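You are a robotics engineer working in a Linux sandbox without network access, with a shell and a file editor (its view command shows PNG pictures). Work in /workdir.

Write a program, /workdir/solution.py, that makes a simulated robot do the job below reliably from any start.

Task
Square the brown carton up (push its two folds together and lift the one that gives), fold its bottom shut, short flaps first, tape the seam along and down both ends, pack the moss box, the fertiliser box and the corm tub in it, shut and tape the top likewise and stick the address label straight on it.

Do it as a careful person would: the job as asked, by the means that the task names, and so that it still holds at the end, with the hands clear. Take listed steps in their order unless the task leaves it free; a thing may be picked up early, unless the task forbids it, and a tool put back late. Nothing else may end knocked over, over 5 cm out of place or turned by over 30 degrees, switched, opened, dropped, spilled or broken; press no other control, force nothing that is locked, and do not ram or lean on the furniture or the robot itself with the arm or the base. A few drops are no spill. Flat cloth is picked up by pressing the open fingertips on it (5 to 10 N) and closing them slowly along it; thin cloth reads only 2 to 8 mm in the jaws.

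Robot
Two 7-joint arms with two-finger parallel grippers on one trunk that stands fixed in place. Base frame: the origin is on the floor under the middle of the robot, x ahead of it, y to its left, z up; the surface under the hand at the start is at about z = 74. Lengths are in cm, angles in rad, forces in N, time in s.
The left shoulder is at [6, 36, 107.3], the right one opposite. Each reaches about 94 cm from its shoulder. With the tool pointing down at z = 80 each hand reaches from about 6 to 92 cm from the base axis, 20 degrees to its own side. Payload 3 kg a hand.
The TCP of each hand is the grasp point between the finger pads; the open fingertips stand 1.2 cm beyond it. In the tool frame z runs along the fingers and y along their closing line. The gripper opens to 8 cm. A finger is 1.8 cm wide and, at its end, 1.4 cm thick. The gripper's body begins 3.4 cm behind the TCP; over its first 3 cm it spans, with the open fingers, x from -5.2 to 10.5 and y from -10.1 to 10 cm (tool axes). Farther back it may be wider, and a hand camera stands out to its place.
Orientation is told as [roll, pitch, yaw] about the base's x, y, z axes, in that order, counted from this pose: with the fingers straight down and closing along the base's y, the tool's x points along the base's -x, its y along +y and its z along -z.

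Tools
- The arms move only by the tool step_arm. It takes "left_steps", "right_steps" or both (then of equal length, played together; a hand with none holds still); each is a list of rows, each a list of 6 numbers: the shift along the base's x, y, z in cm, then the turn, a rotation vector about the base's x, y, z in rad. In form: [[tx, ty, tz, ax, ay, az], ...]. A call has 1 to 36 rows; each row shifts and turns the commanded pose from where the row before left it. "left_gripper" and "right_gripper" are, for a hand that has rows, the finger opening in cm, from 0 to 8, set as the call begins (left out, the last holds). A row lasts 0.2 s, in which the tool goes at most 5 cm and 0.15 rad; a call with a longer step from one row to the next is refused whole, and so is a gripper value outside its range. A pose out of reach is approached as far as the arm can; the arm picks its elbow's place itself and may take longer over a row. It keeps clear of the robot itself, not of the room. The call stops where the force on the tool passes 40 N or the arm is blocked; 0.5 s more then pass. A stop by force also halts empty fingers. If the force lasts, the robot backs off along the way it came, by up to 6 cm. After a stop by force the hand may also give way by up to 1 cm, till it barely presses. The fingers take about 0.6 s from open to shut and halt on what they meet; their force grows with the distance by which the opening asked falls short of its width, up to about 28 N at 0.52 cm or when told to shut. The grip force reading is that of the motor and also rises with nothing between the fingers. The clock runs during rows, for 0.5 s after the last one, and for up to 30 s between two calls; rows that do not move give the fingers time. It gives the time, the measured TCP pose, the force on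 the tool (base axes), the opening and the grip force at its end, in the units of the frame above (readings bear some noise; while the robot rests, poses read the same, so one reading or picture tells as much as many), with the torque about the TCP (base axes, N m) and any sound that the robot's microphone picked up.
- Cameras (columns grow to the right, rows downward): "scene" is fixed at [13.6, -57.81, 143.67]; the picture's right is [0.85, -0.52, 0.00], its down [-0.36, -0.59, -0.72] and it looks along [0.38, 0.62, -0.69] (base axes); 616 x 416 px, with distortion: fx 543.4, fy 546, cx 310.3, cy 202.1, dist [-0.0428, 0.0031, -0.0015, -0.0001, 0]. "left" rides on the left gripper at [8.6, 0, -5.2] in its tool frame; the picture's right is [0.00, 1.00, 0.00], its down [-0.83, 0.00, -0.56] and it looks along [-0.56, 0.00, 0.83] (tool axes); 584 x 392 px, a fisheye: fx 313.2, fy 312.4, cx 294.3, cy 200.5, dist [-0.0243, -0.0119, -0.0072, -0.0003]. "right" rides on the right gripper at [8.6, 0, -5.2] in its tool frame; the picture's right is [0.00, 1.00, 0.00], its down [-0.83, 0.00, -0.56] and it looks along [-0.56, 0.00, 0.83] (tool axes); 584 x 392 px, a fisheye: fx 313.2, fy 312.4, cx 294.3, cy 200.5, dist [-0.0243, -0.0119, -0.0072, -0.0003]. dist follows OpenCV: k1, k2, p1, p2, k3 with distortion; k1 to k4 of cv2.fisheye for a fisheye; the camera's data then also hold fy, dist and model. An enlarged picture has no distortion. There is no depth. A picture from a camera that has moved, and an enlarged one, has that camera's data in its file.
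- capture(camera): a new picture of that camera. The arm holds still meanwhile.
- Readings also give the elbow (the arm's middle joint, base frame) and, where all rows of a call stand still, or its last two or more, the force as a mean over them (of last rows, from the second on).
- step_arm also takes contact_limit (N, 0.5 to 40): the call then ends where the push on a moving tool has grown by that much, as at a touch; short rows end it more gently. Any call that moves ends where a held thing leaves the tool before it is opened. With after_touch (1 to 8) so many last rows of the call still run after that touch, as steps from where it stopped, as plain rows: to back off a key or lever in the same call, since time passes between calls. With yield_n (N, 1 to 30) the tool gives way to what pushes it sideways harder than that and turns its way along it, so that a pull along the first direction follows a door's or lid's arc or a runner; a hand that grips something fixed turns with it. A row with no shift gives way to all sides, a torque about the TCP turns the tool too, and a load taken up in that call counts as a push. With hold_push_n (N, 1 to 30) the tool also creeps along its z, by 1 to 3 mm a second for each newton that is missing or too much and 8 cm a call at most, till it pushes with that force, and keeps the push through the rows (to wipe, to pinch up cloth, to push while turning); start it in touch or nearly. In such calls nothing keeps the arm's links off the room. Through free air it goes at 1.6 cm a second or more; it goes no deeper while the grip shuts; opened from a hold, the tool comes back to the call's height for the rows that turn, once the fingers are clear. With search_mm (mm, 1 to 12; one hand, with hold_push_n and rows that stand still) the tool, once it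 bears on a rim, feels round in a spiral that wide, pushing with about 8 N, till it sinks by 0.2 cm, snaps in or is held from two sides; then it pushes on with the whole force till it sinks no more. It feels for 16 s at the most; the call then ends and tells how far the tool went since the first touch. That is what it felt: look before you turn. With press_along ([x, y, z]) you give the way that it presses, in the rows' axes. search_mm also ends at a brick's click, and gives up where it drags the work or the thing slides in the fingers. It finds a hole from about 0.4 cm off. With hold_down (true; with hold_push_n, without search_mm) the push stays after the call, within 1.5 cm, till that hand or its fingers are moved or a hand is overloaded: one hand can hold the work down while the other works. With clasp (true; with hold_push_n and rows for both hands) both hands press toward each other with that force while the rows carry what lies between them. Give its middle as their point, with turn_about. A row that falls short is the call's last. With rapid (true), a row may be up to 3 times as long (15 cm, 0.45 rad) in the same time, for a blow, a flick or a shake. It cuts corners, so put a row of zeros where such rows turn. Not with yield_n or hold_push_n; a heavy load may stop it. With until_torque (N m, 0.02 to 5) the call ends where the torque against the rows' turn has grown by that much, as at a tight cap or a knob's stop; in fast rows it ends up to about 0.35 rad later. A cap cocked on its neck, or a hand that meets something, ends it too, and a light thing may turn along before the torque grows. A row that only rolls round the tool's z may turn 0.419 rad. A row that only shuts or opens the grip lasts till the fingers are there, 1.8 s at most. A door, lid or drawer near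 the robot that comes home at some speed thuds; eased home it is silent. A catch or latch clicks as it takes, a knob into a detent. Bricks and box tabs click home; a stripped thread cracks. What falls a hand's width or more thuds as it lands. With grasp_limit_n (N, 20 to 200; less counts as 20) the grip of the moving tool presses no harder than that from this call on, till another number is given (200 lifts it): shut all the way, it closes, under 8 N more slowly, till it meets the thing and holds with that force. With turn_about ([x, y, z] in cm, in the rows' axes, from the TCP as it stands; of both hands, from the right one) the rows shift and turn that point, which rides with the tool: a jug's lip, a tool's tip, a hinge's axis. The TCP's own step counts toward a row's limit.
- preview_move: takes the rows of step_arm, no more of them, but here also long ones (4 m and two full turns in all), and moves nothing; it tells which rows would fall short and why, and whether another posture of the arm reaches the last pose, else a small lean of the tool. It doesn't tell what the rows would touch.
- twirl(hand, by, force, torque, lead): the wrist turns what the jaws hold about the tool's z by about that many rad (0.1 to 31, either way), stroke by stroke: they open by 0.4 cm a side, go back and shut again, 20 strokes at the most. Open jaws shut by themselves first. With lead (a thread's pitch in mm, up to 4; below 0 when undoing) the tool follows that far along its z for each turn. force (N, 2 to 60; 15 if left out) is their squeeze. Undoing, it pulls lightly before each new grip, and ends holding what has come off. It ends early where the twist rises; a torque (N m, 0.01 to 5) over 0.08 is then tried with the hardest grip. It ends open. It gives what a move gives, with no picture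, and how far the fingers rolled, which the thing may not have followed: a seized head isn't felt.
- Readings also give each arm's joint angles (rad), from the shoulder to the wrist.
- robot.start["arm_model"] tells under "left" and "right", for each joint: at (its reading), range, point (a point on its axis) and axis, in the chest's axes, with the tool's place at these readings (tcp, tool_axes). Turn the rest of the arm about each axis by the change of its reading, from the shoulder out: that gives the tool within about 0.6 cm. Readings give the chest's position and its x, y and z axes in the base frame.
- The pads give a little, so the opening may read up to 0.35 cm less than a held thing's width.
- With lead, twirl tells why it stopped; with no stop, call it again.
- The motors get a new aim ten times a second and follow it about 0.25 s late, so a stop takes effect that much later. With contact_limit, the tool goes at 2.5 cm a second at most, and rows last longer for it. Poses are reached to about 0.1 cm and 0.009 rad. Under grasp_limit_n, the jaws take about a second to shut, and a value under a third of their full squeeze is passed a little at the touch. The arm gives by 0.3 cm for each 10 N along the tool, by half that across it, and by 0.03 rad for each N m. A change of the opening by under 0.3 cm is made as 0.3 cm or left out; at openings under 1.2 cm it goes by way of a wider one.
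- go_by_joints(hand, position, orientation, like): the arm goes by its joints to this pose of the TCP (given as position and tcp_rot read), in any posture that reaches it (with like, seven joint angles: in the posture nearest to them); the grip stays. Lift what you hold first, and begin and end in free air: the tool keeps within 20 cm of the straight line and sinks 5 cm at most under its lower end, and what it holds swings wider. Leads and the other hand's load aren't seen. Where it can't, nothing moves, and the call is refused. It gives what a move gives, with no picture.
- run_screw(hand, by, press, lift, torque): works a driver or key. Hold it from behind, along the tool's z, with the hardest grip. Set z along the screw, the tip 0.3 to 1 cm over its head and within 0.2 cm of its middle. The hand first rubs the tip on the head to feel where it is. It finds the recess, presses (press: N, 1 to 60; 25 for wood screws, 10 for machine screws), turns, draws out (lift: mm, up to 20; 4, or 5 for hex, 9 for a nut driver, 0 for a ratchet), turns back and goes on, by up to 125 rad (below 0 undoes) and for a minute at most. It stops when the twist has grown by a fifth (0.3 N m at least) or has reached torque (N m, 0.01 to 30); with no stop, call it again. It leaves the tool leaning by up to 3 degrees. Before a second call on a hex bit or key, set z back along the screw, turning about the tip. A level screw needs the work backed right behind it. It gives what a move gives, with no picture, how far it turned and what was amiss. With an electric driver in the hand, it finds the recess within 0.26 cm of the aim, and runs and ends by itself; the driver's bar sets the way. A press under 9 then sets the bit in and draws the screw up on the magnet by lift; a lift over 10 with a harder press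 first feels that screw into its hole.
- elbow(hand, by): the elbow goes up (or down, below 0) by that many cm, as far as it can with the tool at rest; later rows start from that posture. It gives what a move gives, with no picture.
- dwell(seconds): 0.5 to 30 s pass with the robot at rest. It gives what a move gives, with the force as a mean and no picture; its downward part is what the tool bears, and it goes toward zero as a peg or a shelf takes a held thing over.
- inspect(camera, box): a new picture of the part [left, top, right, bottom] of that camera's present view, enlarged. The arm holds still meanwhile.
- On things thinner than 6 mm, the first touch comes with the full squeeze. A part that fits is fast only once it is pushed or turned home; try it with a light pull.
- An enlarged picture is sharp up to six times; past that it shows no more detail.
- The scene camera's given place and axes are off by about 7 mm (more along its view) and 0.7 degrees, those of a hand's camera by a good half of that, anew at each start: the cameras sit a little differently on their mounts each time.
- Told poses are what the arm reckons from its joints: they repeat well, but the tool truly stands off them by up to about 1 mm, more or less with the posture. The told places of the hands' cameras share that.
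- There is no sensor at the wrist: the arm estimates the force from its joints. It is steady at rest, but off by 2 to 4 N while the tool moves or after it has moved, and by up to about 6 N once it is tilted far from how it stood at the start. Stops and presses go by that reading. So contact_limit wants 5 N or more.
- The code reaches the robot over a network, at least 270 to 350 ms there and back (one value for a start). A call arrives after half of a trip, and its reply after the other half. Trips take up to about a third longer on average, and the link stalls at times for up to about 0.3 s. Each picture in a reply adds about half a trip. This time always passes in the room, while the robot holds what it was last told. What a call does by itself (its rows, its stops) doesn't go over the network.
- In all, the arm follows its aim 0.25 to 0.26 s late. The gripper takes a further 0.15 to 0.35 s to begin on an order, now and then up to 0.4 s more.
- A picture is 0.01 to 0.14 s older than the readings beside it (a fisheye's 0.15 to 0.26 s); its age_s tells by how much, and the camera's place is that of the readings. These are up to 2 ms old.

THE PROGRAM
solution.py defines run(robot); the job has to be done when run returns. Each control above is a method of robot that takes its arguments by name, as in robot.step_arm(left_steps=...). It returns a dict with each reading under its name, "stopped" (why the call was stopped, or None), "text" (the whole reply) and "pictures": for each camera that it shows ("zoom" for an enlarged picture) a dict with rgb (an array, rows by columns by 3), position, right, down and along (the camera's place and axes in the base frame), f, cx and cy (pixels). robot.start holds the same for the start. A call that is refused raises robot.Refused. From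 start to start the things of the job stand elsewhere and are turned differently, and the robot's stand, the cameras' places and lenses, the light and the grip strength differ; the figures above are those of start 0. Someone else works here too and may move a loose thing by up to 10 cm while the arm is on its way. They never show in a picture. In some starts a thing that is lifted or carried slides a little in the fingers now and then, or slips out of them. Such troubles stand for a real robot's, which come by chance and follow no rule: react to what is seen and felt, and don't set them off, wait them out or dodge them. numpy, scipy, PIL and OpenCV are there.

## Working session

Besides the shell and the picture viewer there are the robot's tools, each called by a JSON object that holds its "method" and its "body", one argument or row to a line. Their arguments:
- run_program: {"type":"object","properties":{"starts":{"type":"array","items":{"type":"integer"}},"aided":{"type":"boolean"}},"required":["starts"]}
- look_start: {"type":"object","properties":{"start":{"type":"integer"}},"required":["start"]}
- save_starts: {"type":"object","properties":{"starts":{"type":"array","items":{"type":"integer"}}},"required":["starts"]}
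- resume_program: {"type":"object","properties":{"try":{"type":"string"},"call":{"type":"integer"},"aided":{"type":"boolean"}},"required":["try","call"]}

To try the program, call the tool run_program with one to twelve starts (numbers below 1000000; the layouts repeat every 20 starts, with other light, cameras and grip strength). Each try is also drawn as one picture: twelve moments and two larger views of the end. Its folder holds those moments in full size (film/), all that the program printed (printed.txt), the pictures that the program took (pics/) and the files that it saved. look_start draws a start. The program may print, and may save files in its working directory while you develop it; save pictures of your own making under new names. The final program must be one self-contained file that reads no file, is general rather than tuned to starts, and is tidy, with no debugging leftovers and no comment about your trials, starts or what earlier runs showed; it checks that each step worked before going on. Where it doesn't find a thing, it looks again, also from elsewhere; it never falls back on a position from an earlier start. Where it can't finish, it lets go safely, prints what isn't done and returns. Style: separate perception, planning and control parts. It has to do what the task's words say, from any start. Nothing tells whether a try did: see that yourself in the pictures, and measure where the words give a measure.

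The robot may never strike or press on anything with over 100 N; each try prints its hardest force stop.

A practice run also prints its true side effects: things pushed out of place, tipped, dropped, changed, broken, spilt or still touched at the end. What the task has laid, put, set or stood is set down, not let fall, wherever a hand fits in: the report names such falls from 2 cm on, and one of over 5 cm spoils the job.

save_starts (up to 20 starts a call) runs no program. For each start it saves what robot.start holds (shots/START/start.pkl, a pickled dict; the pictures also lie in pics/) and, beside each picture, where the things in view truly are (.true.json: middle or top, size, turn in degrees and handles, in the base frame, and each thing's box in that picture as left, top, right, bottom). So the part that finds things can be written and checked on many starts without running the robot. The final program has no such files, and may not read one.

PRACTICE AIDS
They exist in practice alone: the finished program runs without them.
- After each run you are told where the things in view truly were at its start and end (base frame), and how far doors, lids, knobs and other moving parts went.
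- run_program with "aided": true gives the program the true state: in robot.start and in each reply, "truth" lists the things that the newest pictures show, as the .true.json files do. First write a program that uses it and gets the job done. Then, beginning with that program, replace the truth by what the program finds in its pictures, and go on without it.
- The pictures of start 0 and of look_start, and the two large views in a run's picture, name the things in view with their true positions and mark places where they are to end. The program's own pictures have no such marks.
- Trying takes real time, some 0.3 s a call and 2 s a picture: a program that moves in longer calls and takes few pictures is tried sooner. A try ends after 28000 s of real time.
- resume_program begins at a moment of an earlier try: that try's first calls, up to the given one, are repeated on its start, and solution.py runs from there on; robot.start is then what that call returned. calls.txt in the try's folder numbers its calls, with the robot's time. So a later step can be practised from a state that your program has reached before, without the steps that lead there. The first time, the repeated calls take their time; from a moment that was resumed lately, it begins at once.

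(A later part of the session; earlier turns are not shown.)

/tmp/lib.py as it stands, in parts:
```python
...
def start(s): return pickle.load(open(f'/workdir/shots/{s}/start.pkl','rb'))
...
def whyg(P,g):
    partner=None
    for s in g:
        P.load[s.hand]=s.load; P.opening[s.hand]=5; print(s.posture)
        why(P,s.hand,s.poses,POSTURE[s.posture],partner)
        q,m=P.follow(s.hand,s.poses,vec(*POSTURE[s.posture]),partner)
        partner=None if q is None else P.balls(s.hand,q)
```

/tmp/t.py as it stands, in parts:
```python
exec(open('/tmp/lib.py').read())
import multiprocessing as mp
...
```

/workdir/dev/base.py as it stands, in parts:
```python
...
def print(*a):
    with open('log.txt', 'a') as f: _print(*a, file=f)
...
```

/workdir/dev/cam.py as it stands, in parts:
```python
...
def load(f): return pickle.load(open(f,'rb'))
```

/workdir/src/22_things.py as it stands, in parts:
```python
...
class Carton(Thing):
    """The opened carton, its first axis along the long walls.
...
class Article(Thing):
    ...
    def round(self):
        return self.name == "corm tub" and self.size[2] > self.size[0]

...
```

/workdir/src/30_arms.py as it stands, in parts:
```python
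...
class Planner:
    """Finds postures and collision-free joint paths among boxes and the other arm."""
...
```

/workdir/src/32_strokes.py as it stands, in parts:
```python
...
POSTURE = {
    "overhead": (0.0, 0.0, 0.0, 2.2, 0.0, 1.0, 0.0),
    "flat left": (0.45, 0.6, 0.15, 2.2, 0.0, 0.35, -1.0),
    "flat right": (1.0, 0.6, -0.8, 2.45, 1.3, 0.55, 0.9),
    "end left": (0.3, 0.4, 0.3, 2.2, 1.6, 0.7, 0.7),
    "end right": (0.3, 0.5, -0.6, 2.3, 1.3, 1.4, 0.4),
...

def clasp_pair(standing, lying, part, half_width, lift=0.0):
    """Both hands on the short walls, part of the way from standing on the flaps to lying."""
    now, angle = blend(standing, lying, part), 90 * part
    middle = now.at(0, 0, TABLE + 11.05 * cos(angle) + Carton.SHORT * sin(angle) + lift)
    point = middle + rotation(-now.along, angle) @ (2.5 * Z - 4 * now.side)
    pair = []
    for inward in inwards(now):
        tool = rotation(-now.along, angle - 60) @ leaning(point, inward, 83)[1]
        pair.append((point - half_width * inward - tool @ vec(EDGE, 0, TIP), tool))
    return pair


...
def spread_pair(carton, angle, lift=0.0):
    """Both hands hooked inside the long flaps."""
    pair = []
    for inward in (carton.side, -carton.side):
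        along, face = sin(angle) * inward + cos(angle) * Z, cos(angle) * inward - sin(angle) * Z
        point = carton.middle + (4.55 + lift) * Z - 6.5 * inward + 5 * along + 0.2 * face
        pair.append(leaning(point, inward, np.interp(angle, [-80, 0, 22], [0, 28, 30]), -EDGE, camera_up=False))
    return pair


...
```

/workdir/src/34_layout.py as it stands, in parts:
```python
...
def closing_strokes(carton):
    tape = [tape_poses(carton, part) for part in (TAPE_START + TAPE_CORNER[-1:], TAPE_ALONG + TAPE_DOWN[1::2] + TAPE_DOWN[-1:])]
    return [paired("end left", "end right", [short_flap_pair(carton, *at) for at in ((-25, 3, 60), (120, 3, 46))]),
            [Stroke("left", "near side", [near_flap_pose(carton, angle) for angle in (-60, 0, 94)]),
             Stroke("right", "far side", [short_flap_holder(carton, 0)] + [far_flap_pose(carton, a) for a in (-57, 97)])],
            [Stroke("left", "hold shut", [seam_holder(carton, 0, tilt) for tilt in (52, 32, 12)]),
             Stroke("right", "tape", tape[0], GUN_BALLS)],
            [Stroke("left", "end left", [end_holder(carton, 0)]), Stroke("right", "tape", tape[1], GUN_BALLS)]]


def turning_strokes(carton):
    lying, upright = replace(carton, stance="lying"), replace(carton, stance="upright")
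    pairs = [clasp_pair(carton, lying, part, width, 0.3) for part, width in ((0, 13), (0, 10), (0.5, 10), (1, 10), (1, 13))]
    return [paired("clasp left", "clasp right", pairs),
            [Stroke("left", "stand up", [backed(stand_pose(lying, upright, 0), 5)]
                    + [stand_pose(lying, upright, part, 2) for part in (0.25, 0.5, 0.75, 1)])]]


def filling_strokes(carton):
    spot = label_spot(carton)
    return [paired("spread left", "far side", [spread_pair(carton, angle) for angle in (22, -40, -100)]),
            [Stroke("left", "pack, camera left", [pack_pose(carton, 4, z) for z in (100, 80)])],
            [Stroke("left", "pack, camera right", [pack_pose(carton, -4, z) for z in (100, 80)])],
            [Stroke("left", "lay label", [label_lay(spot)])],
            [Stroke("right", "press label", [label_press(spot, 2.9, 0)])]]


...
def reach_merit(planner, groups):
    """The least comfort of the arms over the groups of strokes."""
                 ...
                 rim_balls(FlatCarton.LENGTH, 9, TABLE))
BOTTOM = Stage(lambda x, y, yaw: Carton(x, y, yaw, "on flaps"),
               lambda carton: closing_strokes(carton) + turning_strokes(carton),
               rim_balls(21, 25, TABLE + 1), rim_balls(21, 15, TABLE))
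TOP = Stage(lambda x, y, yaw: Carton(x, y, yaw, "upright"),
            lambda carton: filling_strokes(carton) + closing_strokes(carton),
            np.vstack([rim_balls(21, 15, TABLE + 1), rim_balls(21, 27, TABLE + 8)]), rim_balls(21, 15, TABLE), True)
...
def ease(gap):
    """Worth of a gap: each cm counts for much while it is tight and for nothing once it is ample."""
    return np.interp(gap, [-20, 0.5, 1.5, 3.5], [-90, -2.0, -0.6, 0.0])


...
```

```bash
cd /workdir; python3 - <<'E'
p='src/34_layout.py'; s=open(p).read()
s=s.replace("[-20, 0.5, 1.5, 3.5], [-90, -2.0, -0.6, 0.0]","[-20, 0.3, 1.1, 3.0], [-90, -2.0, -0.35, 0.0]")
s=s.replace('''lying, upright = replace(carton, stance="lying"), replace(carton, stance="upright")''','''lying, upright = laid_down(carton), replace(carton, stance="upright")''')
open(p,'w').write(s)
p='src/32_strokes.py'; s=open(p).read()
s=s.replace('''def clasp_pair(''','''def laid_down(standing):
    return Carton(*standing.at(0, -4.5, 0)[:2], standing.yaw, "lying", ((0, 0, 0, 0), (90, 90, 90, 90)))


def clasp_pair(''')
open(p,'w').write(s)
E
OMP_NUM_THREADS=1 OPENBLAS_NUM_THREADS=1 python3 /tmp/t.py | grep -E "^[0-9]|bot|moss" | cut -c1-230
cat > /tmp/t2.py <<'E'
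exec(open('/tmp/lib.py').read())
P=Planner(start(16))
for pl in ((50,-18.5,-94),(48,-9,-86)):
    c=Carton(*pl,'upright'); G=filling_strokes(c); whyg(P,G[0])
    for seed in [(0.2,0.3,0,1.8,0,1.5,-3),(-0.6,0.5,0.7,2,-0.5,1.2,-2.8),(1,0.6,-0.8,2,0.6,1.2,-3.2)]:
      for sl in [(1.0, 0.1, 0.3, 2.4, -1.0, 1.0, 0.0),(0.2,0.5,0.9,2,-1.2,0.8,1.5),(1.6,0.8,-0.8,2,0,0.5,1)]:
        POSTURE['far side']=seed; POSTURE['spread left']=sl; print('%.1f'%reach_merit(P,G[:1]),end=' ')
      print()
    POSTURE['far side']=(0.2,0.3,0,1.8,0,1.5,-3);POSTURE['spread left']=(1.0, 0.1, 0.3, 2.4, -1.0, 1.0, 0.0)
    print([round(reach_merit(P,[g]),1) for g in TOP.strokes(c)],[round(reach_merit(P,[g]),1) for g in BOTTOM.strokes(replace(c,stance='on flaps'))])
E
python3 /tmp/t2.py | grep -v "^  "
```

```text
0 gun [ 54.74 -42.16  -2.81] feeder [62.   14.75  0.75] flat [ 44.41  -9.62 -94.88]  t 2 3 1
   bot [ 45.   -13.66 -91.  ] room 1.2 crowd 0 reach 1.6 gun 1.7
   moss gap 4.0 grip -0.1 w4.5   fert gap 1.2 grip -0.9 w4.0   corm gap 1.0 grip -0.1 w5.1 t 0
1 gun [ 60.49 -52.72  -8.81] feeder [75.06  8.5  -1.5 ] flat [  59.34  -24.28 -107.62]  t 2 4 4
   bot [ 49.5  -19.72 -86.  ] room 1.8 crowd 0 reach 1.6 gun 3.8
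   moss gap 0.4 grip -0.1 w4.5 [57.52 -1.43  1.88]->[48.5 11.5  0. ] gap 3.3   fert gap 5.4 grip -0.1 w4.0   corm gap -4.0 grip -0.1 w5.1 [46.83 -4.72  0.  ]->[63.5  1.   0. ] gap 3.9 t 3
2 gun [ 44.84 -42.92 -15.  ] feeder [ 53.31  15.75 -10.5 ] flat [ 39.81 -14.72 -55.12]  t 2 5 2
   bot [ 37.5  -11.42 -86.  ] room 1.5 crowd 1 reach 1.6 gun -0.1
   moss gap 3.2 grip -0.1 w4.5   fert gap -1.8 grip -0.3 w4.0 [39.46  9.09 45.62]->[ 60.5   -2.25 135.  ] gap 4.2   corm gap -0.5 grip -0.1 w5.1 [29.91  9.09  0.  ]->[63.5   9.75  0.  ] gap 9.8 t 4
8 gun [ 48.75 -37.55 -14.06] feeder [60.66 23.91 -4.88] flat [ 37.38  -8.19 -97.5 ]  t 2 5 2
   bot [ 45.    -4.55 -86.  ] room 1.8 crowd 1 reach 1.6 gun 1.0
   moss gap 2.6 grip -0.1 w4.5   fert gap -1.9 grip -1.4 w4.0 [ 46.8   14.56 -30.  ]->[65.   10.41 90.  ] gap 5.0   corm gap -0.5 grip -0.1 w5.1 [34.56 15.72  0.  ]->[33.5  23.91  0.  ] gap 1.9 t 4
13 gun [ 58.15 -52.03  14.62] feeder [72.53  7.88  7.31] flat [  60.66  -21.03 -114.75]  t 2 5 10
   bot [ 51.   -10.03 -91.  ] room 2.9 crowd 0 reach 1.6 gun 5.2
   moss gap 0.6 grip -0.1 w4.5   fert gap 0.6 grip -1.2 w4.0   corm gap -2.8 grip -0.1 w5.1 [46.69 -4.87  0.  ]->[62.    6.38  0.  ] gap 1.5 t 2
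14 gun [ 43.55 -53.72  14.44] feeder [55.75 -1.88  0.75] flat [ 41.72 -29.69 -54.75]  t 2 6 5
   bot [ 37.5  -20.72 -91.  ] room 1.4 crowd 1 reach 0.4 gun 2.1
   moss gap -1.5 grip -5.7 w4.5 [31.52  4.67 -0.62]->[ 62.   -15.38  90.  ] gap 3.7   fert gap 1.8 grip -1.4 w7.0   corm gap -2.9 grip -0.1 w5.1 [31.96 -3.15  0.  ]->[66.5  -0.38  0.  ] gap 14.8 t 6
17 gun [ 51.49 -36.1   -0.94] feeder [58.   19.06 -0.38] flat [ 50.81  -5.91 -42.75]  t 3 5 4
   bot [ 40.5  -7.6 -86. ] room 1.4 crowd 0 reach 1.6 gun 1.2
   moss gap 3.2 grip -0.7 w4.5   fert gap 4.3 grip -3.2 w7.0   corm gap -2.1 grip -0.1 w5.1 [36.87 15.64  0.  ]->[65.    8.56  0.  ] gap 4.8 t 3
19 gun [ 53.99 -43.23  16.88] feeder [ 67.12   7.75 -11.25] flat [ 54.81 -19.09 -89.25]  t 3 4 4
   bot [ 45.   -10.23 -91.  ] room 2.7 crowd 0 reach 1.6 gun 3.5
   moss gap -2.9 grip -0.1 w4.5 [44.76  6.27 21.88]->[ 71.   -11.75  90.  ] gap 2.7   fert gap 0.7 grip -1.9 w7.0   corm gap -1.8 grip -0.1 w5.1 [ 37.69 -10.17   0.  ]->[ 71.   -22.25   0.  ] gap 2.3 t 4
spread leftTraceback (most recent call last):
  File "/tmp/t2.py", line 4, in <module>
    c=Carton(*pl,'upright'); G=filling_strokes(c); whyg(P,G[0])
                                                   ~~~~^^^^^^^^
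  File "<string>", line 37, in whyg
  File "/workdir/src/30_arms.py", line 114, in balls
    return self.arms[hand].balls(q, self.tool_balls(hand))
           ~~~~~~~~~~~~~~~~~~~~~^^^^^^^^^^^^^^^^^^^^^^^^^^
  File "/workdir/src/30_arms.py", line 65, in balls
    r, t = self._links(q)
           ~~~~~~~~~~~^^^
  File "/workdir/src/30_arms.py", line 49, in _links
    turns = np.eye(3) + np.sin(change)[:, None, None] * self.cross
                        ~~~~~~~~~~~~~~~~~~~~~~~~~~~~~~^~~~~~~~~~~~
ValueError: operands could not be broadcast together with shapes (3,1,1,7) (7,3,3) 
```

```bash
cd /workdir; sed -i 's/partner=None if q is None else P.balls(s.hand,q)/partner=None if q is None else P.balls(s.hand,q[0])/' /tmp/lib.py; cp /tmp/lib.py dev/lib.py; python3 /tmp/t2.py | grep -v "^  "
```

```text
spread left
far side
-0.7 -2.8 -0.7 
-1.4 -1.4 -1.4 
-1.1 -3.4 0.9 
[-0.7, 8.5, 2.7, 8.8, 4.4, 5.5, 2.2, 2.9, 1.6] [5.1, 2.2, 4.0, 1.6, 5.4, 6.3]
spread left
far side
-1.2 -1.8 -1.2 
-1.1 -1.1 -1.1 
-2.1 -3.0 0.8 
[-1.2, 8.8, 3.2, 8.6, 5.1, 5.5, 2.2, 3.5, 1.6] [5.5, 2.2, 4.5, 1.6, 4.6, 4.2]
```

```bash
cd /workdir; ls runs/059_start0/pics | head -8; head -5 runs/059_start0/calls.txt; du -sh runs/059_start0 runs; df -h . | tail -1; python3 - <<'E'
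p='src/32_strokes.py'; s=open(p).read()
s=s.replace('''    for inward in (carton.side, -carton.side):
        along, face''','''    for inward, last_tilt in ((carton.side, 18), (-carton.side, 0)):
        along, face''').replace("[-80, 0, 22], [0, 28, 30]","[-80, 0, 22], [last_tilt, 28, 30]")
open(p,'w').write(s)
E
python3 /tmp/t2.py | grep "^\["; python3 - <<'E'
import pickle
s=pickle.load(open('/workdir/shots/0/start.pkl','rb')); print(s.keys()); print(s['pictures']['left'].keys())
E
```

```text
000_left.json
000_left.png
000_right.json
000_right.png
000_scene.json
000_scene.png
006_left.json
006_left.png
1 1.7 s go_by_joints
2 2.7 s step_arm
3 6.3 s go_by_joints
4 7.3 s step_arm
5 7.6 s capture
16M	runs/059_start0
704M	runs
/dev/vda        252G  2.2G   79G   3% /
[1.9, 8.5, 2.7, 8.8, 4.4, 5.5, 2.2, 2.9, 1.6] [5.1, 2.2, 4.0, 1.6, 5.4, 6.3]
[0.5, 8.8, 3.2, 8.6, 5.1, 5.5, 2.2, 3.5, 1.6] [5.5, 2.2, 4.5, 1.6, 4.6, 4.2]
dict_keys(['stopped', 'text', 't', 'left_position', 'left_tcp_rot', 'left_ft_force', 'left_moment', 'left_opening', 'left_grip_force', 'left_joint angles', 'left_elbow', 'right_position', 'right_tcp_rot', 'right_ft_force', 'right_moment', 'right_opening', 'right_grip_force', 'right_joint angles', 'right_elbow', 'chest position', 'chest axes', 'pictures', 'arm_model'])
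dict_keys(['position', 'right', 'down', 'along', 'f', 'cx', 'cy', 'fy', 'dist', 'model', 'age_s', 'rgb'])
```

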